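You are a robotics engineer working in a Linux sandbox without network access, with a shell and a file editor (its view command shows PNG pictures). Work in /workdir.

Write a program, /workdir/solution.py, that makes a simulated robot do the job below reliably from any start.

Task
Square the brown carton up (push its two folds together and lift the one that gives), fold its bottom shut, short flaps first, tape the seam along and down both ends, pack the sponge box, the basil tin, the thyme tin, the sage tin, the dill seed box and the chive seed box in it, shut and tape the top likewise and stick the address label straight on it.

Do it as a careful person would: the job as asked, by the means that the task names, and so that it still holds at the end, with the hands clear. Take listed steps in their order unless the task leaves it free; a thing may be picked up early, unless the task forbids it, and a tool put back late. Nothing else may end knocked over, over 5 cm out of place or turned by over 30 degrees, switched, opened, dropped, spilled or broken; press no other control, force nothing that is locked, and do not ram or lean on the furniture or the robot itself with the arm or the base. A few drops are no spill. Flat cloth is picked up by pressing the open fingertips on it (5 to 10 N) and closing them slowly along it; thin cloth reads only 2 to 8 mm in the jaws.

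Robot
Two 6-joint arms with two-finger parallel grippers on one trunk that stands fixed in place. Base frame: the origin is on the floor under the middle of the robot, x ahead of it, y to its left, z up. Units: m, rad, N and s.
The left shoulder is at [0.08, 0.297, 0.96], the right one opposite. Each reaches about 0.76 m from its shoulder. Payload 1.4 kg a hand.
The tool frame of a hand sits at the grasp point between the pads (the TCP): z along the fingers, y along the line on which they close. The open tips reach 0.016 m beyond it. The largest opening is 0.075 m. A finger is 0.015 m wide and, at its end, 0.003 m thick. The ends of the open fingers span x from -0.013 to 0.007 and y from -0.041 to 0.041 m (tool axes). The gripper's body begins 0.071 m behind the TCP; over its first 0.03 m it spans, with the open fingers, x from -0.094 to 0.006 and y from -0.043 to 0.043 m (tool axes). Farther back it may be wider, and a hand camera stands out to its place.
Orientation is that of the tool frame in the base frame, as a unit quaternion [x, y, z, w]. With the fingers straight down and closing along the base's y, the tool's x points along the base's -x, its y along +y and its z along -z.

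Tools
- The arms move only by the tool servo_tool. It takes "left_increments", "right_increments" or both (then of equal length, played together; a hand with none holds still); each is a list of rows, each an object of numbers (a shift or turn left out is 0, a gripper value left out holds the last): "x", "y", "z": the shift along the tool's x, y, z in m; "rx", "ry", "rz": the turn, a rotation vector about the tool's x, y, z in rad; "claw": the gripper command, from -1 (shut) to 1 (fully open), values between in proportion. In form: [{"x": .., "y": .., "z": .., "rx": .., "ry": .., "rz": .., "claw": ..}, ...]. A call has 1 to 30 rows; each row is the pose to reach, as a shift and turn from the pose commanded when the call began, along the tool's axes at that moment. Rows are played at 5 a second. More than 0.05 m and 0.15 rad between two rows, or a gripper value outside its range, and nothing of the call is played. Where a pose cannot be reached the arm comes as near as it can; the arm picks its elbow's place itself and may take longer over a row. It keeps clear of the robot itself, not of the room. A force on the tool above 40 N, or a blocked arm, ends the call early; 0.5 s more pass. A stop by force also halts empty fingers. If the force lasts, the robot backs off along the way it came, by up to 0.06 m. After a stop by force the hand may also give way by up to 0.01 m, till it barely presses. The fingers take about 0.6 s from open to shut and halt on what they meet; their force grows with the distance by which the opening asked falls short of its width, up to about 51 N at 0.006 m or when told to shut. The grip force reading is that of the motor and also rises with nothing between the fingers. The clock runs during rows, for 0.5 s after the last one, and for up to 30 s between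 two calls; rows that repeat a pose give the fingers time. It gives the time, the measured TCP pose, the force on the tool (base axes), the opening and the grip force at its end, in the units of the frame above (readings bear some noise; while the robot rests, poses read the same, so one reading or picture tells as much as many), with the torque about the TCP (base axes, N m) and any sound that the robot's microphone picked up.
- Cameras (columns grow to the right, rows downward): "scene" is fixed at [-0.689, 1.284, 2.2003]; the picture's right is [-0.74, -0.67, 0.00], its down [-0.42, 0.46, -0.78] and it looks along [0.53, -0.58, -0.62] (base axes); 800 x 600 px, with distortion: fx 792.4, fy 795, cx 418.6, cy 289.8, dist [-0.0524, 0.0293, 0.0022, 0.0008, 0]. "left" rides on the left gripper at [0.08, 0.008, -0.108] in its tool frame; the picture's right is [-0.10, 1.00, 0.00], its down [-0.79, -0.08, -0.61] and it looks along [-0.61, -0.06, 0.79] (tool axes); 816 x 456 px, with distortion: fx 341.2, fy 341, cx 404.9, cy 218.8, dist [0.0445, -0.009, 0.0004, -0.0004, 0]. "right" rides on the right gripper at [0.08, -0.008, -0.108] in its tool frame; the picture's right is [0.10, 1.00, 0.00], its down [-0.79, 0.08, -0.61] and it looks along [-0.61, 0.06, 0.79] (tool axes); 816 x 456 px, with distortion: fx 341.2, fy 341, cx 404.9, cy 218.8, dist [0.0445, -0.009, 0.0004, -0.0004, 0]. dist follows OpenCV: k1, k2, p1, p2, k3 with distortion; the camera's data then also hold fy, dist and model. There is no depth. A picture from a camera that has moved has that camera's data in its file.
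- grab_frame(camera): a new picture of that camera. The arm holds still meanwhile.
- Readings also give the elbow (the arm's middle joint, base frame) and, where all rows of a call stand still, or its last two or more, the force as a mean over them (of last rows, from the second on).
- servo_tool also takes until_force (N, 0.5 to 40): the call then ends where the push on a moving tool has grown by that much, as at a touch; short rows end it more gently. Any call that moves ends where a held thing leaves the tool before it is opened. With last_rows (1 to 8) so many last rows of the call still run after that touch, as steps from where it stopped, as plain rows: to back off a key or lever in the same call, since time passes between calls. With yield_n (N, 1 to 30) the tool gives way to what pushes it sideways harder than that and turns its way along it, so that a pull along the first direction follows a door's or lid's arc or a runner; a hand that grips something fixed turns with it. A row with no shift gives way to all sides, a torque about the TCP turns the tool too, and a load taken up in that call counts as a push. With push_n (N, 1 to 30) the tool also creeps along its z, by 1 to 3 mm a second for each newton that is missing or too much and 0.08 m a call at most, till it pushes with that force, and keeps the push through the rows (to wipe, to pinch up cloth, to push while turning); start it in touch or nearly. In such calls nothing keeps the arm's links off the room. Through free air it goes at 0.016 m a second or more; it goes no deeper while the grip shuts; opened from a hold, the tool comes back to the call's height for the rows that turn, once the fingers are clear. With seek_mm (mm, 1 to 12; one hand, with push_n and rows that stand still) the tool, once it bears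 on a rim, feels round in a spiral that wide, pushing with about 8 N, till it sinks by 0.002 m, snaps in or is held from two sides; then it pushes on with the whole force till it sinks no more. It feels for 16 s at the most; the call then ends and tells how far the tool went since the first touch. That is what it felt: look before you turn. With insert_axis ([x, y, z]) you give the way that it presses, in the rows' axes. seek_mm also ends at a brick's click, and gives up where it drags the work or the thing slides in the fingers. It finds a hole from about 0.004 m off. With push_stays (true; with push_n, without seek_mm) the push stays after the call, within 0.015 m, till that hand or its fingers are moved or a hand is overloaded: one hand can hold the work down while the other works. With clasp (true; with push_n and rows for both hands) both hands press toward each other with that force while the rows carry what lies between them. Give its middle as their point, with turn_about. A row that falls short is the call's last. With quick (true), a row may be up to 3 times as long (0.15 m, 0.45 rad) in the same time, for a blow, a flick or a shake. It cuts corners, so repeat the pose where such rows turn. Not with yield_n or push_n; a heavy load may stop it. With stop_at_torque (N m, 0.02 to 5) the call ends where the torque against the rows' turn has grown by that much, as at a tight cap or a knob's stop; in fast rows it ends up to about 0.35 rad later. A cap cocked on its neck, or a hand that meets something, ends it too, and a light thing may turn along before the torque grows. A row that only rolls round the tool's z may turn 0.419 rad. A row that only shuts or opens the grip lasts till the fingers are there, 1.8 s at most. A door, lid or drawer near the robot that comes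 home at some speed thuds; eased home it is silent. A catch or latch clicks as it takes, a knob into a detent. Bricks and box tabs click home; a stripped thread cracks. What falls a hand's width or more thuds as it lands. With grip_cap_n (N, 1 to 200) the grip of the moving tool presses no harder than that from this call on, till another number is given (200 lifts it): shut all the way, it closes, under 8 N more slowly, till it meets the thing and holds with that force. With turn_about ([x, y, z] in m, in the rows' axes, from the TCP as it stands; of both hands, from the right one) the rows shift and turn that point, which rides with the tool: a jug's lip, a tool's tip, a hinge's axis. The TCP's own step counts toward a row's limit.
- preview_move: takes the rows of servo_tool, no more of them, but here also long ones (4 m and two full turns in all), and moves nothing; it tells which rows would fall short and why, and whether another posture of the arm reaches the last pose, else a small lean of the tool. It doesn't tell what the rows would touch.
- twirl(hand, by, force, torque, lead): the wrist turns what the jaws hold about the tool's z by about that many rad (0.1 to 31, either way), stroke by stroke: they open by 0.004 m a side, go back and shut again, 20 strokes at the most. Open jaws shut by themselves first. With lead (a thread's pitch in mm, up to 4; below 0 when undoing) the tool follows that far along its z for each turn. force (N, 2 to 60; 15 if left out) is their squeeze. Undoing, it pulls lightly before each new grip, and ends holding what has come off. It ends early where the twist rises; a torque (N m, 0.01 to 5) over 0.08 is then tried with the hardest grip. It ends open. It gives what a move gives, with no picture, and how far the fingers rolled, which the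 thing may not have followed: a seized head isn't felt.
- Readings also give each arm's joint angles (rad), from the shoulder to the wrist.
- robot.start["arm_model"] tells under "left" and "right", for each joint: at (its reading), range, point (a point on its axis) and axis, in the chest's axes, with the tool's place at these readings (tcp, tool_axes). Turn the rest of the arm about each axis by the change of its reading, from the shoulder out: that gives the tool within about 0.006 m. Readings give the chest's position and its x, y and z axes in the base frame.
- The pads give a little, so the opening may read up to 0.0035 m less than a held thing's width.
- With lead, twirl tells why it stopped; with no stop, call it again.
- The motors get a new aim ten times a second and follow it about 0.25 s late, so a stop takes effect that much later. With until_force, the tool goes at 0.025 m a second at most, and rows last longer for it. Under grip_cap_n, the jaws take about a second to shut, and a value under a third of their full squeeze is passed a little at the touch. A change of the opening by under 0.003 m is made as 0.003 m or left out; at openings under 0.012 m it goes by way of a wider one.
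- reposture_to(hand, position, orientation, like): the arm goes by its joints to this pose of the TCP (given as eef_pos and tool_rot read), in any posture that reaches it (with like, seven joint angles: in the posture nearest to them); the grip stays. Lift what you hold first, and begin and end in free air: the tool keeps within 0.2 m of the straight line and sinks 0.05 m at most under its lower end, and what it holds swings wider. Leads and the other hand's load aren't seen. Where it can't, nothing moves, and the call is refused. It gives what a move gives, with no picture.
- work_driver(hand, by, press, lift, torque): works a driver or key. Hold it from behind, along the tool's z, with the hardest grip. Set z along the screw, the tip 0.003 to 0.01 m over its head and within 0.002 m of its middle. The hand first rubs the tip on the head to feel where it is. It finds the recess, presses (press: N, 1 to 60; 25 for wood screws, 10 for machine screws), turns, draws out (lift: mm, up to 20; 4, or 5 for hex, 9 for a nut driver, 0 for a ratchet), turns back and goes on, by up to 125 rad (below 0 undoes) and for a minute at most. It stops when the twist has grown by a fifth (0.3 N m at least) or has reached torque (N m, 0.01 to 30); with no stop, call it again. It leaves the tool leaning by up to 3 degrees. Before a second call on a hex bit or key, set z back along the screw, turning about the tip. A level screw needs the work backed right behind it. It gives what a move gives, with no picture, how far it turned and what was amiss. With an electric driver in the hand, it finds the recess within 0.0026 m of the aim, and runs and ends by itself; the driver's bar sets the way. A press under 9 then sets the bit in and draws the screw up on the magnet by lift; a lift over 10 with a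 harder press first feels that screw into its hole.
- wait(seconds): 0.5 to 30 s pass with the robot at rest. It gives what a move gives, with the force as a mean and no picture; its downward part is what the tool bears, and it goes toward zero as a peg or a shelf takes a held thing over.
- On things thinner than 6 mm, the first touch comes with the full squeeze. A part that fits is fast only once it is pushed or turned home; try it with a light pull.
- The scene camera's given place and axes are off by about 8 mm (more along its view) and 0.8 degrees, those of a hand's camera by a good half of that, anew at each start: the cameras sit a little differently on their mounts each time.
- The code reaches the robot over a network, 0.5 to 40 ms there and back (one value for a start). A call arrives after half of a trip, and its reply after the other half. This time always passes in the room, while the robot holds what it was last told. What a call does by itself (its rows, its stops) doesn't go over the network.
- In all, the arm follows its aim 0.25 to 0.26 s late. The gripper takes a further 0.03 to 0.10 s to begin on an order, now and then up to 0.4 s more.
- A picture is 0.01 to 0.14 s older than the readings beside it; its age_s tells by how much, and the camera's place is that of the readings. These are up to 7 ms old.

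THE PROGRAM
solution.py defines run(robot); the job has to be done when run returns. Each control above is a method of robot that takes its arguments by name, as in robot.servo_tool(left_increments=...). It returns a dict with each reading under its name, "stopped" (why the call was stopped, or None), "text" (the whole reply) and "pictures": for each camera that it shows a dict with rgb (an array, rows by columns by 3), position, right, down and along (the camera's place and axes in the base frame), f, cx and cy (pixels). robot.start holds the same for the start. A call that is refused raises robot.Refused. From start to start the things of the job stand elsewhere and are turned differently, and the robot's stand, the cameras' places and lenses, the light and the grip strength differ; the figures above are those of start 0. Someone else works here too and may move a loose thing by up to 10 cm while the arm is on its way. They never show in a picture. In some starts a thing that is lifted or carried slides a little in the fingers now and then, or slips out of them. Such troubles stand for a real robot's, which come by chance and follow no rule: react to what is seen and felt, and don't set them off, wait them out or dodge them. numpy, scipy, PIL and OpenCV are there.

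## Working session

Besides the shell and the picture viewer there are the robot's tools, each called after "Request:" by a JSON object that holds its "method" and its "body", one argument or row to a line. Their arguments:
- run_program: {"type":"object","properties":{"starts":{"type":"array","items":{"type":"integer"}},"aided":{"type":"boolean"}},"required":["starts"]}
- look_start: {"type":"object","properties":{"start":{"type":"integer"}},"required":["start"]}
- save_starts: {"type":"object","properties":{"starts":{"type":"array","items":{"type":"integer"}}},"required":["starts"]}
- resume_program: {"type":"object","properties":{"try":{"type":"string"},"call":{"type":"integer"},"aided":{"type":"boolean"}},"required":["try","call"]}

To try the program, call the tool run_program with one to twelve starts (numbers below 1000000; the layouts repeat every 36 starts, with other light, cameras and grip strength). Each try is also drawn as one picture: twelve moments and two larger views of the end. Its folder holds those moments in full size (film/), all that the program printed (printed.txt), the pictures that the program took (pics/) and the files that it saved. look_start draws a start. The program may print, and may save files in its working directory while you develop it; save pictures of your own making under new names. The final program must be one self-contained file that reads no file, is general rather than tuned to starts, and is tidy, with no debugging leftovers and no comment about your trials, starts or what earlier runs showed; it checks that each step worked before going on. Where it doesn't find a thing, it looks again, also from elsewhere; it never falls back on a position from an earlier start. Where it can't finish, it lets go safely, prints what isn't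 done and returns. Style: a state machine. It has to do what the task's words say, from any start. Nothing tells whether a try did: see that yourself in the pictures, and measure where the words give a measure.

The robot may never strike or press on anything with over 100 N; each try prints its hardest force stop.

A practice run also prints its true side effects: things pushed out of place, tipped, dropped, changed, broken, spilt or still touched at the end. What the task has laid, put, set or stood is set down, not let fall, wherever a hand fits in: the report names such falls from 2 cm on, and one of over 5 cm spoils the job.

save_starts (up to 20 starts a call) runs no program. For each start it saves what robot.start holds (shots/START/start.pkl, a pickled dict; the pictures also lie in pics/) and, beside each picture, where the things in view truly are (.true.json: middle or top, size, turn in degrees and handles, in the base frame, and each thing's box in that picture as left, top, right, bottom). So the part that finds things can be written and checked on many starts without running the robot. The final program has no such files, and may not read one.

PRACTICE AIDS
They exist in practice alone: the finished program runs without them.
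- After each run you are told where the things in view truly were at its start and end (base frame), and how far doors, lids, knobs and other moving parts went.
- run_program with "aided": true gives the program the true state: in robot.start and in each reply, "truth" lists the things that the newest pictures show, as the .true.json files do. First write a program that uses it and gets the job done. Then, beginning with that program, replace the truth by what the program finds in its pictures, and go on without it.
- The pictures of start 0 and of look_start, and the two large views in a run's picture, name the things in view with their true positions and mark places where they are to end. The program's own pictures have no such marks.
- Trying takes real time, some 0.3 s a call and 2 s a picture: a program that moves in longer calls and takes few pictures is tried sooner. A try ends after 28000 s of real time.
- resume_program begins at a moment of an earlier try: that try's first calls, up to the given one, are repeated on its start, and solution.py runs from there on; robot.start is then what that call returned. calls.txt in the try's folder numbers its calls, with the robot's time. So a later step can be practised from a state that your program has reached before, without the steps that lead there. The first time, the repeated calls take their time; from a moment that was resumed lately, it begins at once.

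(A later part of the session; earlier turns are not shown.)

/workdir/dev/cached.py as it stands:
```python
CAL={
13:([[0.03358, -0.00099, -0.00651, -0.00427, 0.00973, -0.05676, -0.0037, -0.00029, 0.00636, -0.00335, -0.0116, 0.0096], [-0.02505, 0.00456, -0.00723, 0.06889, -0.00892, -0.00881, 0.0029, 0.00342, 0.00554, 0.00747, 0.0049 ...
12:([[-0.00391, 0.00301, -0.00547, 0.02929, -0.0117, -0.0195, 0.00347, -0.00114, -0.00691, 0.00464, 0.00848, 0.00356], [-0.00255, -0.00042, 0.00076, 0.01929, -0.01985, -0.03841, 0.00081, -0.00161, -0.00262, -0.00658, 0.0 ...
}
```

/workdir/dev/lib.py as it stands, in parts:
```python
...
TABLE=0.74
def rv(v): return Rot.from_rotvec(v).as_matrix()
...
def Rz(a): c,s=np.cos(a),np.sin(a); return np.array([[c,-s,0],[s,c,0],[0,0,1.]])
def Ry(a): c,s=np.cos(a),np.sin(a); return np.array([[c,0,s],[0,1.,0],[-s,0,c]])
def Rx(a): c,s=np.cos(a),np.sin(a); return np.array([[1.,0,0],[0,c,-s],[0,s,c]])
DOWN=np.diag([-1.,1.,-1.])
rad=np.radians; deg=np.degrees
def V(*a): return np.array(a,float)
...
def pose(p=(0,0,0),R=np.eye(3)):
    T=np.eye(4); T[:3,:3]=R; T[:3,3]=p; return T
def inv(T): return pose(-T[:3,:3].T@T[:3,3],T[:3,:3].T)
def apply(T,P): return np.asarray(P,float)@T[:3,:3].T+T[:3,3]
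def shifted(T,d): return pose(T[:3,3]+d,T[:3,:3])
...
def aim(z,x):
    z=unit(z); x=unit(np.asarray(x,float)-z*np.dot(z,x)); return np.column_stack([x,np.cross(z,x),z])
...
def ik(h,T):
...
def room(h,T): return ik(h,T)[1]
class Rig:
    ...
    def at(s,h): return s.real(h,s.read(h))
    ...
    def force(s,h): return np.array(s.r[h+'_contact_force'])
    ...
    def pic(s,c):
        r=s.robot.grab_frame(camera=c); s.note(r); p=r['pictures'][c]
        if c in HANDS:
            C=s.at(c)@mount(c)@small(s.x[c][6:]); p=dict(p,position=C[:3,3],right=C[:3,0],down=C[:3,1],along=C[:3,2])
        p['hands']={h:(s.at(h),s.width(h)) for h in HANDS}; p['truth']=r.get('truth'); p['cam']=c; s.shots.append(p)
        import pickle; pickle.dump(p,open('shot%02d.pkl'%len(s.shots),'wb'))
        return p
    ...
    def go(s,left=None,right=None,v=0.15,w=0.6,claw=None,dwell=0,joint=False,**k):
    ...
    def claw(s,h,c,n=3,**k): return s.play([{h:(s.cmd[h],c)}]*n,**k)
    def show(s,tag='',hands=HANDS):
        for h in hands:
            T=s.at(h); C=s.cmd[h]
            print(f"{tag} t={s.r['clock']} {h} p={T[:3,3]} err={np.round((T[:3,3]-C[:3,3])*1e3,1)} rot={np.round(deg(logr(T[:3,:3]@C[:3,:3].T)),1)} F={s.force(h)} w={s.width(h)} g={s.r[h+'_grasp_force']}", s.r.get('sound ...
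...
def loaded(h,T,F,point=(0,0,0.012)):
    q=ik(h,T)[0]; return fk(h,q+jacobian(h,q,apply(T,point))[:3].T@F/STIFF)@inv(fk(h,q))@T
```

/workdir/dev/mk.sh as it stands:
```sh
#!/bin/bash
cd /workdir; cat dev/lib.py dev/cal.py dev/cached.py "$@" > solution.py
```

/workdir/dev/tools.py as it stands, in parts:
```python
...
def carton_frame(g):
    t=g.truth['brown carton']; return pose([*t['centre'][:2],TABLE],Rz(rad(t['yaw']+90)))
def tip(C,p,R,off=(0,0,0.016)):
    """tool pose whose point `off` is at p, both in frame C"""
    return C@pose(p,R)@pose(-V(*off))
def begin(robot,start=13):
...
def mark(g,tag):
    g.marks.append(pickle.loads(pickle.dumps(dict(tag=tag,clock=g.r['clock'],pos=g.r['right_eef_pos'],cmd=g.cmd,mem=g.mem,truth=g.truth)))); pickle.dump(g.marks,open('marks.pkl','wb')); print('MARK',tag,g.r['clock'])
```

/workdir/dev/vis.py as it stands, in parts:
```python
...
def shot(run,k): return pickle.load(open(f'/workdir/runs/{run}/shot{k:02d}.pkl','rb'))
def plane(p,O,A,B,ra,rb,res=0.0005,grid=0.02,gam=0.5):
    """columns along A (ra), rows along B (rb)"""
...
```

View /tmp/m.png

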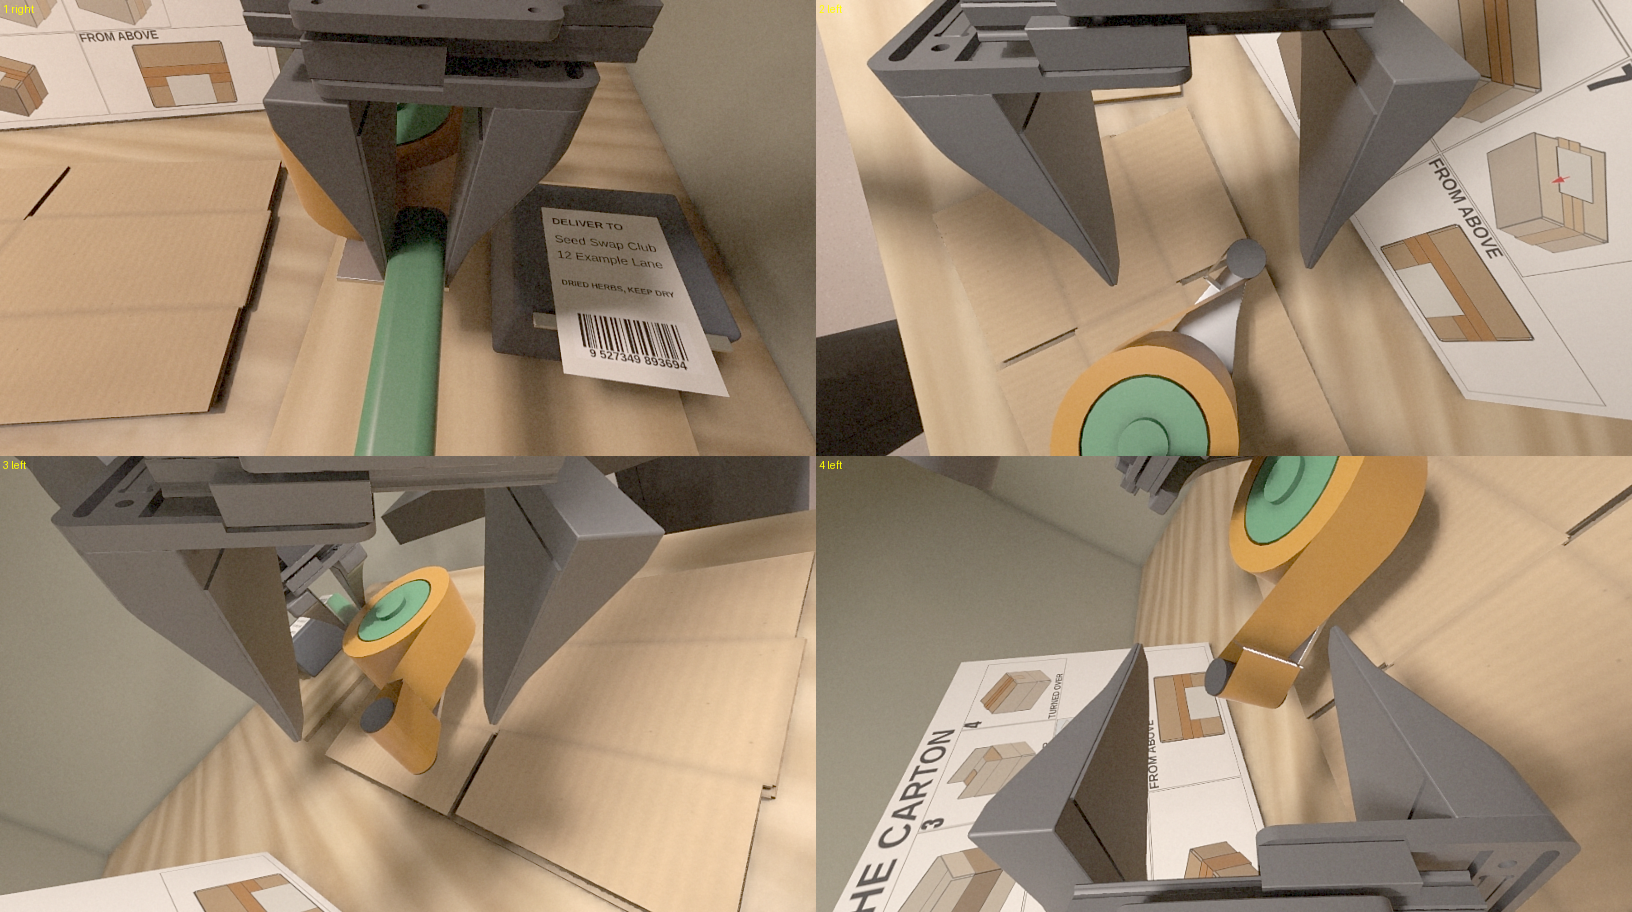

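```bash
cd /workdir; cat > /tmp/a.py <<'EOF'
import sys; sys.path.insert(0,'dev')
from vis import *
from lib import *
G=pose((0.427,-0.071,0.837),Rz(rad(76)))
ims=[]
p=shot('018_start13',2); print(apply(inv(G),p['position']))
for z in (0.025,):
    ims.append(plane(p,apply(G,(0,0,z)),G[:3,0],-G[:3,1],(-0.03,0.17),(-0.075,0.075),res=0.00025,grid=0.02))
a=ims[0]
p=shot('018_start13',4); b=cv2.resize(p['rgb'][120:280,370:530],(600,600),interpolation=cv2.INTER_CUBIC)
p=shot('018_start13',2); c=cv2.resize(p['rgb'][::-1,::-1][220:360,330:470],(600,600),interpolation=cv2.INTER_CUBIC)
Image.fromarray(np.hstack([a[:600],b,c])).save('/tmp/m.png')
EOF
python /tmp/a.py
```

```text
[ 0.151  -0.0299  0.2248]
```

View /tmp/m.png

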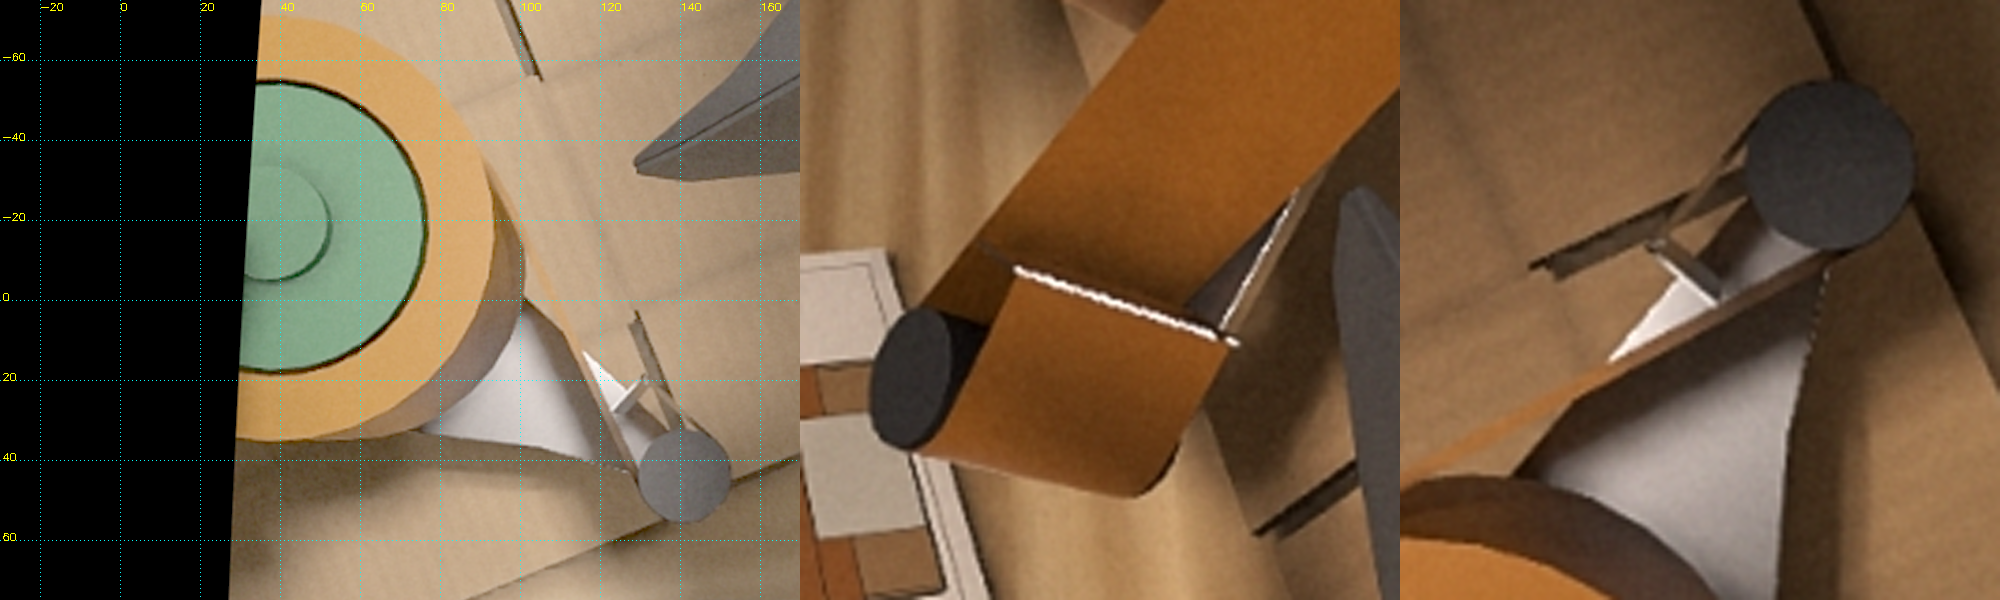

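```bash
cd /workdir; cat > dev/gun.py <<'EOF'
ROLLER=V(0.141,-0.050,0)
def take_gun(g,G,beta=0.5):
    grip=pose((-0.055,-0.017,0.0),Ry(-beta)@DOWN); T=G@grip; g.mem['grip']=inv(grip)
    g.go(right=shifted(T,V(0,0,0.1)),joint=True,claw={'right':0.4}); g.go(right=T,v=0.1)
    g.claw('right',-1,5); g.show('grip',['right'])
    g.go(right=shifted(T,V(0,0,0.15)),v=0.1)
def gunpose(g,C,p,a,F=(0,0,0)):
    """roller centre at p (frame C); a = lean of the handle toward +Y"""
    R=Rx(-a)@np.column_stack([(0,0,-1),(0,-1,0),(-1,0,0)])
    T=C@pose(p,R)@pose(-ROLLER)@inv(g.mem['grip'])
    return loaded('right',T,C[:3,:3]@V(*F),apply(g.mem['grip'],ROLLER))
def roller(g,C): return apply(inv(C)@g.at('right')@g.mem['grip'],ROLLER)
EOF
cat > dev/e7.py <<'EOF'
def run(robot):
    g=begin(robot); C=carton_frame(g)
    g.go(left=pose((0.3,0.35,1.0),DOWN),joint=True)
    take_gun(g,pose((0.407,-0.313,0.778)))
    P=lambda y,z,a=0.3,F=(0,0,0):gunpose(g,C,(0,y,z),a,F)
    print(ik('right',P(-0.22,0.1)))
    g.go(right=[shifted(g.cmd['right'],V(0,0.1,0.1)),P(-0.22,0.1)],joint=True)
    L=tip(C,(-0.09,0.03,0.006),Rz(-1.0)@Ry(-0.5)@DOWN)
    g.go(left=shifted(L,V(0,0,0.08)),joint=True,claw=-1); g.go(left=loaded('left',L,V(0,0,-8)),v=0.06)
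    g.go(right=P(-0.22,0.035),v=0.08); g.pic('left'); print(roller(g,C),g.truth['green tape gun'],g.at('right')@g.mem['grip']); mark(g,'over')
    def rep(t):
        print(t,(roller(g,C)*1e3).round(1),g.force('right'),g.r.get('sound',''),[x['name'] for x in g.r['truth'] if 'tape' in x['name']],g.truth['brown carton']['centre'])
    for z,f in ((0.024,0),(0.021,3),(0.021,8)):
        g.go(right=P(-0.22,z,F=(0,0,-f)),v=0.03,dwell=2); rep(f)
    for y in (-0.2,-0.17,-0.13):
        g.go(right=P(y,0.021,F=(0,1,-8)),v=0.04,dwell=2); rep(y)
    g.pic('left'); g.pic('scene'); mark(g,'rolled')
    g.go(right=P(-0.11,0.05,F=(0,1,0)),v=0.04,dwell=2); rep('up');g.pic('left'); g.pic('scene'); mark(g,'up'); print(g.r['text'])
EOF
dev/mk.sh dev/tools.py dev/gun.py dev/e7.py
```

```text
(no output)
```

Request:
{"method": "run_program", "body": {
  "starts": [13],
  "aided": true
}}

```text
start 13: the program ran to its end; ended at 28 s after 21 calls; force stops 2, the hardest at 55 N; side effects: pa gun is still touched; carton left bottom is still touched; picture: runs/019_start13/film.png
truly, at the start (base frame, m): brown carton middle [0.397, 0.074, 0.742], turned -80.0 degrees; sponge box middle [0.458, 0.271, 0.77], turned 175.0 degrees; brown carton inside top [0.353, 0.067, 0.818], turned -80.0 degrees; basil tin middle [0.385, 0.453, 0.765], turned 164.0 degrees; thyme tin middle [0.373, 0.366, 0.765], turned 172.0 degrees; sage tin middle [0.361, 0.279, 0.765], turned -180.0 degrees; dill seed box middle [0.482, 0.442, 0.761], turned 169.0 degrees; chive seed box middle [0.471, 0.36, 0.761], turned 172.0 degrees; address label middle [0.402, -0.449, 0.824], turned -90.0 degrees; brown carton front bottom flap middle [0.309, 0.059, 0.742], turned to 0.0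 degrees (shut 90.0, open 0.0); brown carton left bottom flap middle [0.307, 0.094, 0.748], turned to 0.0 degrees (shut 90.0, open 0.0); brown carton back bottom flap middle [0.334, -0.089, 0.751], turned to 0.0 degrees (shut 90.0, open 0.0); goods board middle [0.423, 0.359, 0.744], turned 172.0 degrees; brown carton left wall middle [0.391, 0.109, 0.748], turned to 2.0 degrees (shut 90.0, open 0.0); brown carton back wall middle [0.422, -0.074, 0.751], turned to 178.0 degrees (shut 90.0, open 0.0); brown carton left top flap middle [0.474, 0.123, 0.748], turned to 0.0 degrees (shut 90.0, open 0.0)
truly, at the end (base frame, m): brown carton middle [0.399, 0.074, 0.742], turned -80.0 degrees; sponge box middle [0.458, 0.271, 0.77], turned 175.0 degrees; brown carton inside top [0.355, 0.067, 0.818], turned -80.0 degrees; basil tin middle [0.385, 0.453, 0.765], turned 164.0 degrees; thyme tin middle [0.373, 0.366, 0.765], turned 172.0 degrees; sage tin middle [0.361, 0.279, 0.765], turned -180.0 degrees; dill seed box middle [0.482, 0.442, 0.761], turned 169.0 degrees; chive seed box middle [0.471, 0.36, 0.761], turned 172.0 degrees; address label middle [0.402, -0.449, 0.824], turned -90.0 degrees; brown carton left bottom flap middle [0.309, 0.095, 0.748], turned to 0.4 degrees (shut 90.0, open 0.0); brown carton front bottom flap middle [0.311, 0.06, 0.742], turned to -0.0 degrees (shut 90.0, open 0.0); green tape gun middle [0.434, -0.174, 0.961], turned 105.0 degrees; brown carton left wall middle [0.393, 0.109, 0.748], turned to 2.0 degrees (shut 90.0, open 0.0); brown carton left top flap middle [0.477, 0.123, 0.748], turned to 0.0 degrees (shut 90.0, open 0.0); brown carton back bottom flap middle [0.336, -0.088, 0.751], turned to 0.0 degrees (shut 90.0, open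 0.0); brown carton front top flap middle [0.486, 0.089, 0.742], turned to 0.0 degrees (shut 90.0, open 0.0)
truly, parts that move: brown carton front bottom flap turns from 90 (shut) to 0 (open) degrees: 0 at the start, 0 to 0 on the way, -0 at the end; brown carton left bottom flap turns from 90 (shut) to 0 (open) degrees: 0 at the start, 0 to 0.4 on the way, 0.4 at the end; brown carton back bottom flap turns from 90 (shut) to 0 (open) degrees: 0 at the start, 0 to 0 on the way, 0 at the end; brown carton left wall turns from 90 (shut) to 0 (open) degrees: 2 at the start, 2 to 2 on the way, 2 at the end; brown carton back wall turns from 90 (shut) to 0 (open) degrees: 178 at the start, 178 to 178 on the way, 178 at the end; brown carton left top flap turns from 90 (shut) to 0 (open) degrees: 0 at the start, 0 to 0 on the way, 0 at the end; brown carton back top flap turns from 90 (shut) to 0 (open) degrees: 0 at the start, 0 to 0 on the way, 0 at the end; brown carton front top flap turns from 90 (shut) to 0 (open) degrees: 0 at the start, 0 to 0 on the way, 0 at the end
288266))
  STOP 25.3 None ['right hand out of reach, approached as far as the arm can: row 1 (row 1: joint 6 at its end (1 is at the shoulder); short by 0.006 m and 0.07 rad)']
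-0.2 [  -5.2 -127.4  116.8] [ 1.7  0.  -2.1]  ['green tape gun'] [0.399, 0.075, 0.742]
  UNREACHABLE right [ 0.4099 -0.065   0.927 ] (array([ 0.8357,  0.141 ,  2.4801, -0.2807,  2.194 , -3.0048]), np.float64(-0.9448271991105432))
  STOP 26.2 None ['right hand out of reach, approached as far as the arm can: row 1 (row 1: joint 6 at its end (1 is at the shoulder); short by 0.005 m and 0.052 rad)']
-0.17 [  -6.6 -125.2  114.7] [ 1.8  0.7 -1.4]  ['green tape gun'] [0.399, 0.074, 0.742]
  UNREACHABLE right [ 0.4041 -0.0247  0.929 ] (array([ 0.9355,  0.225 ,  2.3562, -0.1972,  2.2631, -2.9197]), np.float64(-0.8597435283208998))
  STOP 27.0 None ['right hand out of reach, approached as far as the arm can: row 1 (row 1: joint 6 at its end (1 is at the shoulder); short by 0.005 m and 0.035 rad)']
-0.13 [  -7.1 -124.2  112.9] [ 2.1  0.3 -2.8]  ['green tape gun'] [0.399, 0.074, 0.742]
MARK rolled 27.0
  UNREACHABLE right [ 0.4115 -0.0038  0.9889] (array([ 0.9793,  0.1855,  2.2297, -0.1299,  2.367 , -2.8856]), np.float64(-0.8256047363212811))
  STOP 27.9 None ['right hand out of reach, approached as far as the arm can: row 1 (row 1: joint 6 at its end (1 is at the shoulder); short by 0.004 m and 0.035 rad)']
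up [  -8.  -122.3  111.7] [ 1.4  0.3 -1.4]  ['green tape gun'] [0.399, 0.074, 0.742]
MARK up 27.9
clock: 27.9
left_eef_pos: [0.2917, 0.0992, 0.7649]
left_tool_rot: [0.351, 0.91, -0.101, 0.198]
left_contact_force: [-1.9, 0.7, 12.6]
left_wrist_torque: [0.09, 0.07, 0.03]
left_gripper_width: 0.0005
left_grasp_force: 2.3
left_joint angles: [0.682, 0.321, 0.0, 2.471, -0.094, 1.503, -0.04]
left_elbow: [0.1399, 0.235, 1.2101]
right_eef_pos: [0.4295, -0.1691, 1.0186]
right_tool_rot: [0.859, -0.294, 0.397, -0.137]
right_contact_force: [1.4, 0.3, -1.4]
right_wrist_torque: [-0.02, 0.06, 0.09]
right_gripper_width: 0.0219
right_grasp_force: 50.7
right_joint angles: [0.621, -0.168, 0.0, 2.248, 0.295, 2.028, -2.051]
right_elbow: [0.04, -0.3139, 1.2199]
right hand out of reach, approached as far as the arm can: row 1 (row 1: joint 6 at its end (1 is at the shoulder); short by 0.004 m and 0.035 rad)
right joints allow a turn about the tool's z of: [4.189, 0.0]
chest position: [-0.0001, 0.0002, 0.9598]
chest axes: [[1.0, 0.0, 0.0001], [0.0, 1.0, 0.0], [-0.0001, 0.0, 1.0]]
stops so far: 2, the hardest at 55 N
```

```bash
cd /workdir; python dev/sm.py 019 -g 0.7
```

```text
(no output)
```

View /tmp/m.png

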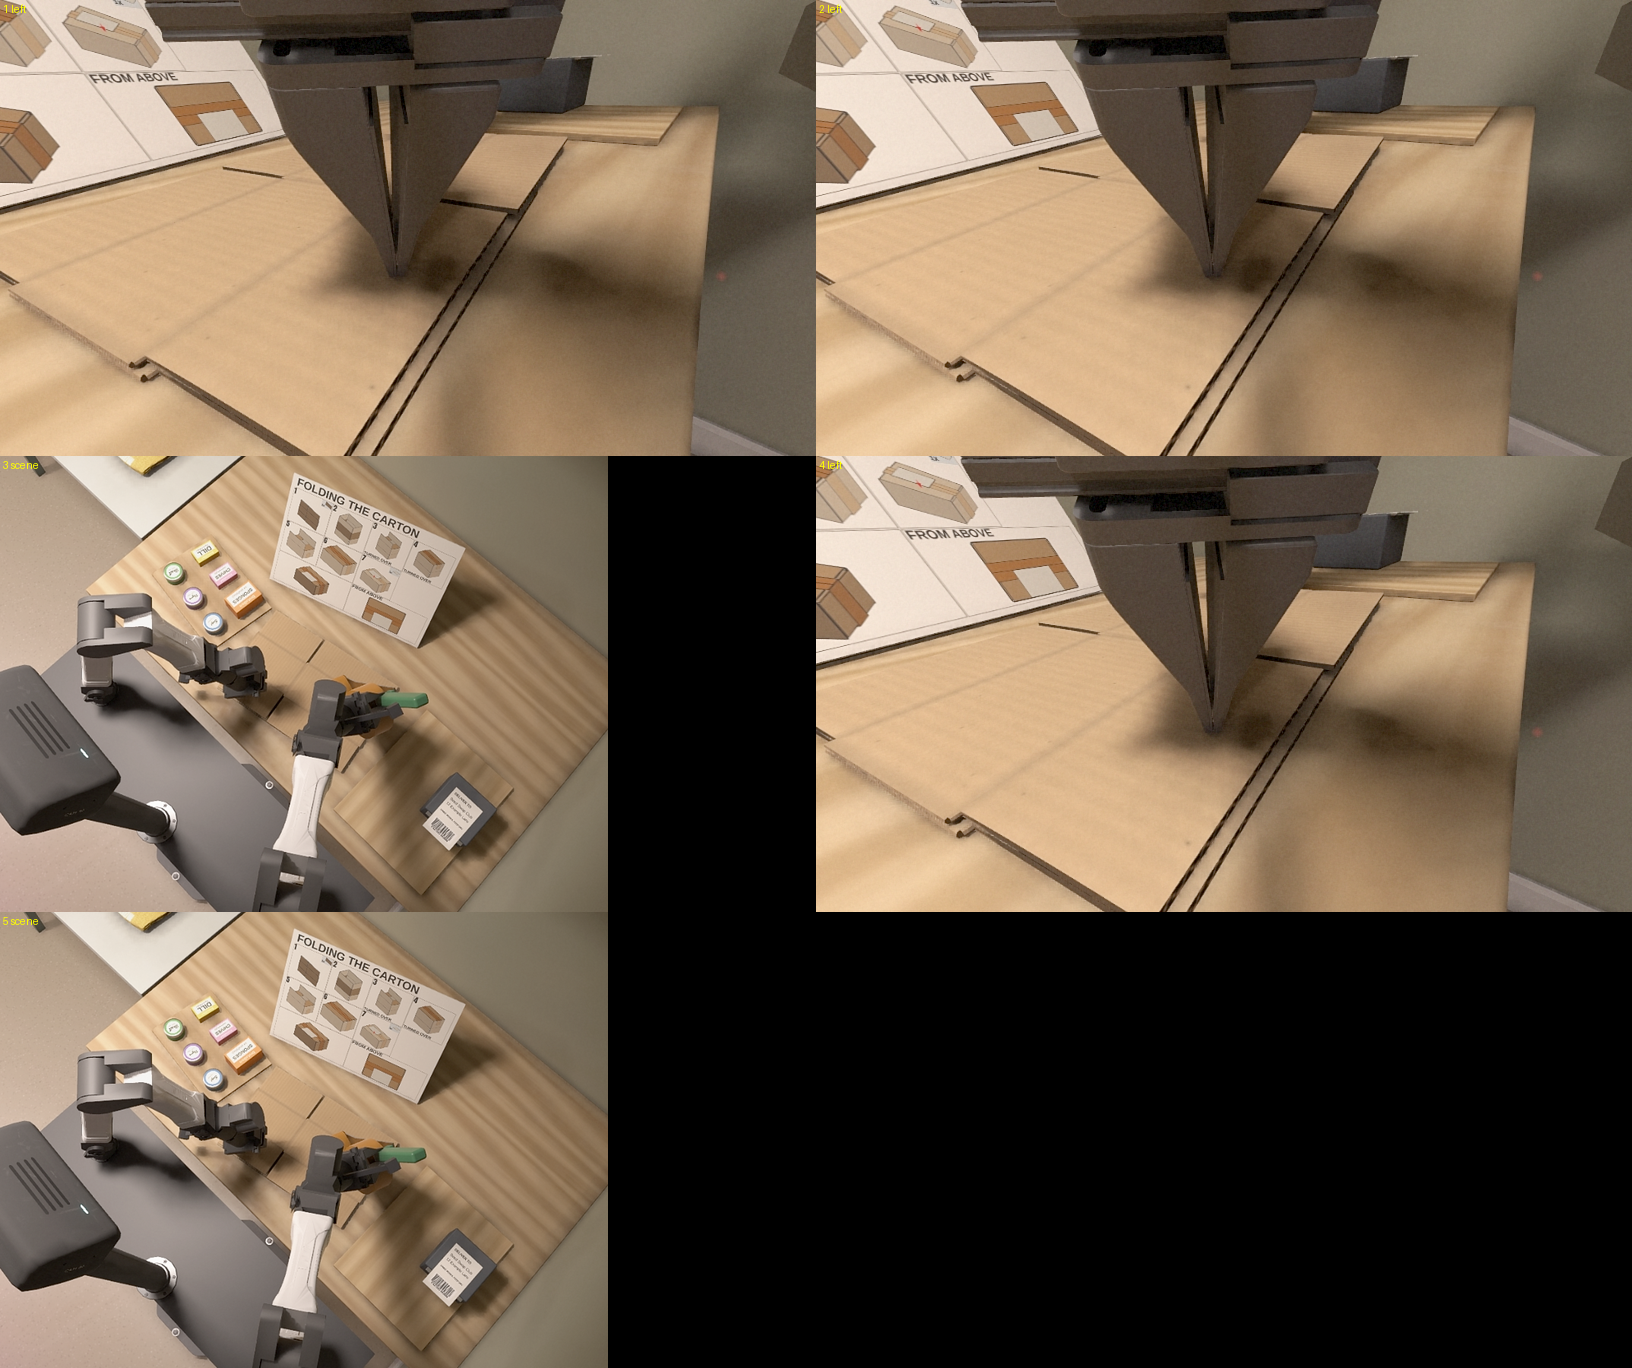

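```bash
cd /workdir; cat > /tmp/a.py <<'EOF'
import sys; sys.path.insert(0,'dev')
from lib import *
ROLLER=V(0.141,-0.050,0)
def tool(p,psi,a,beta,gx=-0.055):
    # travel direction psi; a = lean of handle toward travel
    grip=pose((gx,-0.017,0.0),Ry(-beta)@DOWN)
    R=Rz(psi-np.pi/2)@Rx(-a)@np.column_stack([(0,0,-1),(0,-1,0),(-1,0,0)])
    return pose(p,R)@pose(-ROLLER)@grip
for beta in (0.2,0.6):
  for p in ((0.42,-0.05,0.86),(0.42,-0.05,0.93),(0.42,-0.15,0.86)):
    print('beta',beta,p)
    for psi in range(-180,180,30):
        row=[room('right',tool(p,rad(psi),rad(a),beta)) for a in range(-90,101,15)]
        print('%5d'%psi,' '.join('%3d'%deg(m) if m>0 else '  .' for m in row))
EOF
python /tmp/a.py
```

```text
beta 0.2 (0.42, -0.05, 0.86)
 -180   .   .   .   .   .   .   .   .   .   0   8   .   .
 -150   .   .   .   .   .   .   .   .   .   .   .   .   .
 -120   .   .   .   .   .   .   .   .   .   .   .   .   .
  -90   .   .   .   .   .   .   .   .   .   .   .   .   .
  -60   .   .   .   .   .   .   .   .   .   .   .   .   .
  -30   .   .   .   .   .   .   .   .   .   .   .   .   .
    0   .   .   .   .   .   .   .   .   .   .   .   .   .
   30   .   .   .   .   .   .   .   .   .   .   .   .   .
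   60   .   .  10  12  11  10   9   9   .   .   .   .   .
   90   .   .   .   .   .   .   .   .   .   .   .   0   9
  120   .   .   .   .   .   .   .   .   .   .   .   9   .
  150   6   5   .   .   .   .   .   .   .   .   .   .   .
beta 0.2 (0.42, -0.05, 0.93)
 -180   .   .   .   .   .   .   .   .   .   0   8   9   .
 -150   .   .   .   .   .   .   .   .   .   .   .   .   .
 -120   .   .   .   .   .   .   .   .   .   .   .   .   .
  -90   .   .   .   .   .   .   .   .   .   .   .   .   .
  -60   .   .   .   .   .   .   .   .   .   .   .   .   .
  -30   .   .   .   .   .   .   .   .   .   .   .   .   .
    0   .   .   .   .   .   .   .   .   .   .   .   .   .
   30   .   .   .   .   .   .   .   .   .   .   .   .   .
   60   .   2  13  12  11  10   9   4   .   .   .   .   .
   90   .   .   .   .   .   .   .   .   .   .   .   0   9
  120   .   7   .   .   .   .   .   .   .   .   .   9  11
  150  14   5   .   .   .   .   .   .   .   .   .  12   .
beta 0.2 (0.42, -0.15, 0.86)
 -180   .   .   .   .   .   .   9   9   8   6   5   3   .
 -150   .   .   .   .   .   .   .   .   .   .   .   .   .
 -120   .   .   .   .   .   .   .   .   .   .   .   .   .
  -90   .   .   .   .   .   .   .   .   .   .   .   .   .
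  -60   .   .   .   .   .   .   .   .   .   .   .   .   .
  -30   .   .   .   .   .   .   .   .   .   .   .   .   .
    0   .   .   .   .   .   .   .   .   .   .   .   .   .
   30   0   1   .   .   .   .   .   .   .   .   .   .   .
   60   .   .   .   .   .   .   .   .   .   .   .   .   .
   90   .   .   .   .   .   .   .   .   .   .   .   4   4
  120   .   .   .   .   .   .   .   .   .   .   .   .   .
  150   4   .   .   .   .   .   .   .   .   .   .   .   .
beta 0.6 (0.42, -0.05, 0.86)
 -180   .   .   .   .   .   5   6   5   5   7   7   .   .
 -150   .   .   .   .   .   .   .   .  17  21  14   6   .
 -120   .   .   .   .   .   .   .   .   .   .   .   .   .
  -90   .   .   .   .   .   .   .   .   .   .   .   .   .
  -60   .   .   .   .   .   .   .   .   .   .   .   .   .
  -30   .   .   .   .   .   .   .   .   .   .   .   .   .
    0   .   .   .   .   .   .   .   .   .   .   .   .   .
   30   .  12  16  10   0   .   .   .   .   .   .   .   .
   60   .   .   .  16  19  20  21   .   .   .   .   .   .
   90   .   .   .   .   .   .   .   .   .   .   .   .   .
  120   .   .   .   .   .   .   .   .   .   .   .   .   7
  150   .   .   .   .   .   .   .   .   .   .   .   7   .
beta 0.6 (0.42, -0.05, 0.93)
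 -180   .   .   .   .   .   .   6   5   5   7  11   3   .
 -150   .   .   .   .   .   .   .   .   1  19  14   6   .
 -120   .   .   .   .   .   .   .   .   .   .   .   .   .
  -90   .   .   .   .   .   .   .   .   .   .   .   .   .
  -60   .   .   .   .   .   .   .   .   .   .   .   .   .
  -30   .   .   .   .   .   .   .   .   .   .   .   .   .
    0   .   .   .   .   .   .   .   .   .   .   .   .   .
   30   .   .   1   .   .   .   .   .   .   .   .   .   .
   60   .   .   9  20  19  20   6   .   .   .   .   .   .
   90   .   4   .   .   .   .   .   .   .   .   .   .   .
  120   .   .   .   .   .   .   .   .   .   .   .   .   7
  150   .   .   .   .   .   .   .   .   .   .   .   7   .
beta 0.6 (0.42, -0.15, 0.86)
 -180   .   .   .   .   .   .  10  31  31  28   8   .   .
 -150   .   .   .   .   .   .   .   .   .   .   .   .   .
 -120   .   .   .   .   .   .   .   .   .   .   .   .   .
  -90   .   .   .   .   .   .   .   .   .   .   .   .   .
  -60   .   .   .   .   .   .   .   .   .   .   .   .   .
  -30   .   .   .   .   .   .   .   .   .   .   .   .   .
    0   .   .   .   .   .   .   .   .   .   .   .   .   .
   30   3   8  15  22  20   6   .   .   .   .   .   .   .
   60   .   .   .   1   .   0   2   5   .   .   .   .   .
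   90   .   .   .   .   .   .   .   .   .   .   .   .   .
  120   .   .   .   .   .   .   .   .   .   .   .   .   .
  150   .   .   .   .   .   .   .   .   .   .   .   .   .
```

```bash
cd /workdir; cat > /tmp/a.py <<'EOF'
import sys; sys.path.insert(0,'dev')
from lib import *
ROLLER=V(0.141,-0.050,0)
def tool(p,psi,a,beta,side,gx=-0.07):
    grip=pose((gx,-0.017,0.0),aim(V(np.sin(beta),0,-side*np.cos(beta)),V(1,0,0)))
    R=Rz(psi-np.pi/2)@Rx(-a)@np.column_stack([(0,0,-1),(0,-1,0),(-1,0,0)])
    return pose(p,R)@pose(-ROLLER)@grip
print('lean      ',' '.join('%3d'%a for a in range(-90,106,15)))
for h,side,psi in (('left',-1,-90),('left',-1,-110),('left',1,90),('left',1,70)):
 for beta in (0,0.4):
  print(h,side,psi,'beta',beta)
  for s,z in ((-0.125,0.81),(-0.125,0.93),(0,0.86),(0,0.93),(0.125,0.93),(0.125,0.81)):
    p=V(0.42,0.02,z)+s*V(np.cos(rad(psi)),np.sin(rad(psi)),0)
    row=[room(h,tool(p,rad(psi),rad(a),beta,side)) for a in range(-90,106,15)]
    print('%5.2f %.2f'%(s,z),' '.join('%3d'%deg(m) if m>0 else '  .' for m in row))
EOF
python /tmp/a.py
```

```text
lean       -90 -75 -60 -45 -30 -15   0  15  30  45  60  75  90 105
left -1 -90 beta 0
-0.12 0.81   .   .   .   .   6  12  19  28  30  25  21  16  12   7
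-0.12 0.93   .   .  11  18  26  35  42  43  35  29  26  24  23  13
 0.00 0.86   .   .   .   9  19  31  36  29  25  21  19  18  17  11
 0.00 0.93   .   .   9  19  31  44  36  29  25  21  19  18  17  13
 0.12 0.93   .   .  21  32  35  30  25  21  12   .   .   .   .   .
 0.12 0.81   .   .   .   4  21  30  25  21  19   6   .   .   .   .
left -1 -90 beta 0.4
-0.12 0.81   .   .  18  19  24  32  41  43  30  20  12   5   0   .
-0.12 0.93   .  23  29  38  49  59  61  43  30  20  12   5   0   .
 0.00 0.86   .   .  12  22  36  51  44  33  23   .   .   .   .   .
 0.00 0.93   .  11  20  35  51  60  44  29   1   .   .   .   .   .
 0.12 0.93   .  13  25  42  57  46  14   .   .   .   .   .   .   .
 0.12 0.81   .   .   7  25  42  46  35  12   .   .   .   .   .   .
left -1 -110 beta 0
-0.12 0.81   .   .   0  10  20  28  27  28  29  21  12   4   .   .
-0.12 0.93   0  13  27  41  44  46  48  48  48  47  41  29  16   4
 0.00 0.86   .   .   2  19  27  32  38  45  45  40  34  28  22  13
 0.00 0.93   .   4  24  31  38  45  51  54  46  40  35  33  28  13
 0.12 0.93   .   1  23  31  42  53  47  39  34  30  27  19  13  11
 0.12 0.81   .   .   .   3  19  30  37  39  34  30  27  20   5   .
left -1 -110 beta 0.4
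-0.12 0.81   0  21  27  36  49  48  48  49  51  38  27  20  10   .
-0.12 0.93  12  21  27  36  49  65  66  66  52  38  27  20  17   .
 0.00 0.86   .  12  38  41  47  54  62  52  38  27  18  11   8   .
 0.00 0.93   .  28  42  52  60  70  65  52  38  27  18  11   8   .
 0.12 0.93   .  19  35  47  61  68  45  19   .   .   .   .   .   .
 0.12 0.81   .   .  15  31  40  53  53  40  29   5   .   .   .   .
left 1 90 beta 0
-0.12 0.81   .   .   .   .   6  19  21  25  30  21   3   .   .   .
-0.12 0.93   .   .   .   .   .  13  21  25  30  36  32  20   .   .
 0.00 0.86  12  17  18  19  21  25  29  36  31  19   9   .   .   .
 0.00 0.93  17  17  18  19  21  25  29  36  43  31  19   8   .   .
 0.12 0.93  17  23  24  26  29  35  43  42  34  26  18  11   .   .
 0.12 0.81   7  12  16  21  26  30  27  19  12   6   .   .   .   .
left 1 90 beta 0.4
-0.12 0.81   .   .   .   .   .   .  25  41  51  37  22   .   .   .
-0.12 0.93   .   .   .   .   .   .   .  26  51  57  37  21   .   .
 0.00 0.86   .   .   .   .   4  29  39  51  47  32  18  10   .   .
 0.00 0.93   .   .   .   .   .   9  37  51  63  46  30  17   .   .
 0.12 0.93   0   4  11  18  26  37  51  64  56  46  35  26   2   .
 0.12 0.81   0   4  11  18  26  37  49  39  30  22  18   2   .   .
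left 1 70 beta 0
-0.12 0.81   .   5  20  27  30  34  39  37  30  19   3   .   .   .
-0.12 0.93  11  13  19  27  30  34  39  47  53  41  31  23   1   .
 0.00 0.86  15  22  28  34  40  45  45  38  32  27  19   2   .   .
 0.00 0.93  22  31  33  35  40  46  55  51  44  38  31  23   4   .
 0.12 0.93   4  16  29  42  47  48  48  48  46  44  41  27  13   0
 0.12 0.81   .   .   4  12  21  30  28  27  28  20  10   0   .   .
left 1 70 beta 0.4
-0.12 0.81   .   .   .   .  11  36  47  60  49  37  29   3   .   .
-0.12 0.93   .   .   .   .   .   2  26  52  73  57  43  33   5   .
 0.00 0.86   8  10  16  24  33  45  60  60  52  45  39  25   .   .
 0.00 0.93   8  10  16  24  33  45  59  68  67  58  47  38  11   .
 0.12 0.93  16  18  24  33  45  60  66  67  57  41  30  23  19   .
 0.12 0.81   5  18  24  33  45  51  49  48  48  41  30  23   5   .
```

```bash
cd /workdir; cat > /tmp/a.py <<'EOF'
import sys; sys.path.insert(0,'dev')
from lib import *
from scipy.optimize import minimize
GR=lambda b:pose((-0.05,-0.017,0.0),Ry(-b)@DOWN)
GL=lambda b:pose((-0.085,-0.017,0.0),aim(V(np.sin(b),0,np.cos(b)),V(1,0,0)))
pts=np.array([[0.153,-0.05,0.03],[0.153,-0.05,-0.03],[-0.153,-0.017,0],[0.04,0.065,0.03],[0.04,0.065,-0.03]])
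rng=np.random.default_rng(0)
for bl in (0,0.2):
  def f(x):
    G=pose(x[:3],rv(x[3:])); P=apply(G,pts)
    return -min(room('right',G@GR(0.5)),room('left',G@GL(bl)))+10*max(0,1.02-P[:,2].min())+10*max(0,P[:,0].max()-0.56)+10*max(0,0.2-P[:,0].min())
  res=[]
  for i in range(25):
    r=minimize(f,np.r_[0.38,0,1.12,Rot.random(random_state=rng.integers(1e6)).as_rotvec()],method='Nelder-Mead',options=dict(maxfev=1500,initial_simplex=None)); res.append((r.fun,r.x))
  res.sort(key=lambda t:t[0])
  for fu,x in res[:6]:
    G=pose(x[:3],rv(x[3:])); print(bl,round(deg(-fu)),x[:3],'gx',G[:3,0].round(2),'gz',G[:3,2].round(2),deg(ik('right',G@GR(0.5))[0]).round(),deg(ik('left',G@GL(bl))[0]).round())
EOF
python /tmp/a.py
```

```text
0 46 [0.398  0.0003 1.2796] gx [ 0.99  0.1  -0.03] gz [ 0.1  -0.95  0.3 ] [26. -4. 80. 35. 51. 70.] [ 40. -20. 128. -42.  48. -72.]
0 45 [ 0.3798 -0.0034  1.2916] gx [1.   0.07 0.  ] gz [ 0.07 -0.94  0.32] [28. -7. 79. 38. 55. 69.] [ 42. -22. 129. -43.  49. -73.]
0 44 [0.4052 0.0054 1.2258] gx [ 0.94  0.13 -0.32] gz [ 0.22 -0.93  0.28] [24.  2. 78. 44. 46. 74.] [ 41. -22. 131. -39.  56. -60.]
0 29 [0.388  0.008  1.3773] gx [ 0.96  0.29 -0.02] gz [ 0.29 -0.96  0.02] [23.  3. 66. 23. 34. 89.] [ 48. -15.  84.  20.  65. -89.]
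0 15 [ 0.3341 -0.0295  1.3115] gx [ 0.82 -0.43 -0.37] gz [-0.29 -0.88  0.38] [ 48.  -3.  51.  72.  97. 103.] [ 32. -14. 117. -73.  26.  -9.]
0 -5 [0.3242 0.0012 1.2005] gx [-0.14  0.46 -0.88] gz [ 0.32 -0.82 -0.48] [  20.    9.  115.  -93.    0. -123.] [ 47.  26.  14.  81.  71. -13.]
0.2 46 [0.3974 0.0024 1.2527] gx [ 0.98  0.12 -0.17] gz [ 0.17 -0.94  0.29] [25. -2. 80. 39. 48. 72.] [ 50. -25. 129. -30.  72. -72.]
0.2 46 [ 0.3708 -0.0017  1.3117] gx [ 0.99 -0.1   0.07] gz [-0.12 -0.94  0.33] [ 36. -11.  79.  37.  73.  72.] [ 41. -26. 129. -40.  49. -72.]
0.2 42 [0.386  0.0034 1.3325] gx [ 0.99 -0.1   0.06] gz [-0.11 -0.96  0.25] [34. -8. 77. 33. 70. 76.] [ 37. -24. 119. -26.  44. -75.]
0.2 33 [0.3799 0.0014 1.4048] gx [ 0.84 -0.07  0.53] gz [-0.25 -0.93  0.27] [35. -6. 69. 26. 74. 54.] [ 33. -12. 116. -55.  35. -85.]
0.2 25 [0.2861 0.0008 1.4837] gx [ 0.56 -0.08  0.82] gz [-0.44 -0.87  0.21] [ 54. -12.  62.  27.  96.  31.] [ 36. -10. 107. -63.  27. -93.]
0.2 9 [0.4085 0.0089 1.1711] gx [ 0.16  0.25 -0.95] gz [ 0.3  -0.93 -0.2 ] [ 19.  22.  62.  72.  18. 102.] [ 36.  10.  53.  53.  60. -28.]
```

```bash
cd /workdir; cat > dev/gun.py <<'EOF'
ROLLER=V(0.141,-0.050,0)
GR=pose((-0.05,-0.017,0.0),Ry(-0.5)@DOWN)
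GL=pose((-0.085,-0.017,0.0),aim(V(0,0,1),V(1,0,0)))
PASS=pose((0.40,0.005,1.23),aim((0.22,-0.93,0.28),(0.94,0.13,-0.32)))
def back(T,d): return T@pose((0,0,-d))
def take_gun(g,G):
    T=G@GR
    g.go(right=shifted(T,V(0,0,0.1)),joint=True,claw={'right':0.4}); g.go(right=T,v=0.1)
    g.claw('right',-1,5); g.show('grip',['right'])
    g.go(right=shifted(T,V(0,0,0.15)),v=0.1)
    g.go(right=PASS@GR,left=back(PASS@GL,0.09),joint=True,claw={'left':0.6},v=0.2)
    G=g.at('right')@inv(GR)
    g.go(left=G@GL,v=0.08); g.claw('left',-1,5); g.show('pass'); g.claw('right',0.6,4)
    g.go(right=back(PASS@GR,0.09),v=0.1)
def gunpose(C,p,a,F=(0,0,0)):
    """roller centre at p (frame C); travel -Y; a = lean of the handle toward travel"""
    R=Rz(np.pi)@Rx(-a)@np.column_stack([(0,0,-1),(0,-1,0),(-1,0,0)])
    T=C@pose(p,R)@pose(-ROLLER)@GL
    return loaded('left',T,C[:3,:3]@V(*F),apply(inv(GL),ROLLER))
def roller(g,C): return apply(inv(C)@g.at('left')@inv(GL),ROLLER)
EOF
cat > dev/e7.py <<'EOF'
def run(robot):
    g=begin(robot); C=pose((0.42,0.0,TABLE),Rz(rad(-15)))
    g.go(left=pose((0.3,0.35,1.0),DOWN),joint=True)
    take_gun(g,pose((0.407,-0.313,0.778)))
    P=lambda y,z,a=0.2,F=(0,0,0):gunpose(C,(0,y,z),a,F)
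    R=tip(C,(0.0,-0.15,0.009),Rz(1.2)@Ry(-0.3)@DOWN)
    g.go(right=shifted(R,V(0,-0.05,0.2)),joint=True,claw=-1,v=0.2)
    g.go(left=P(0.12,0.1),joint=True,v=0.2)
    g.go(right=shifted(R,V(0,0,0.02))); g.go(right=loaded('right',R,V(0,0,-8)),v=0.06)
    g.go(left=P(0.12,0.035),v=0.08); g.pic('right'); print(roller(g,C),g.truth['green tape gun'],g.at('left')@inv(GL)); g.mem['C']=C; mark(g,'over')
    def rep(t):
        print(t,(roller(g,C)*1e3).round(1),g.force('left'),g.r.get('sound',''),[x['name'] for x in g.r['truth'] if 'tape' in x['name']],g.truth['brown carton']['centre'])
    for z,f in ((0.024,0),(0.021,3),(0.021,8)):
        g.go(left=P(0.12,z,F=(0,0,-f)),v=0.03,dwell=2); rep(f)
    for y in (0.1,0.07,0.03):
        g.go(left=P(y,0.021,F=(0,-1,-8)),v=0.04,dwell=2); rep(y)
    g.pic('right'); g.pic('scene'); mark(g,'rolled')
    g.go(left=P(0.01,0.05,F=(0,-1,0)),v=0.04,dwell=2); rep('up');g.pic('right'); g.pic('scene'); mark(g,'up')
EOF
dev/mk.sh dev/tools.py dev/gun.py dev/e7.py
```

```text
(no output)
```

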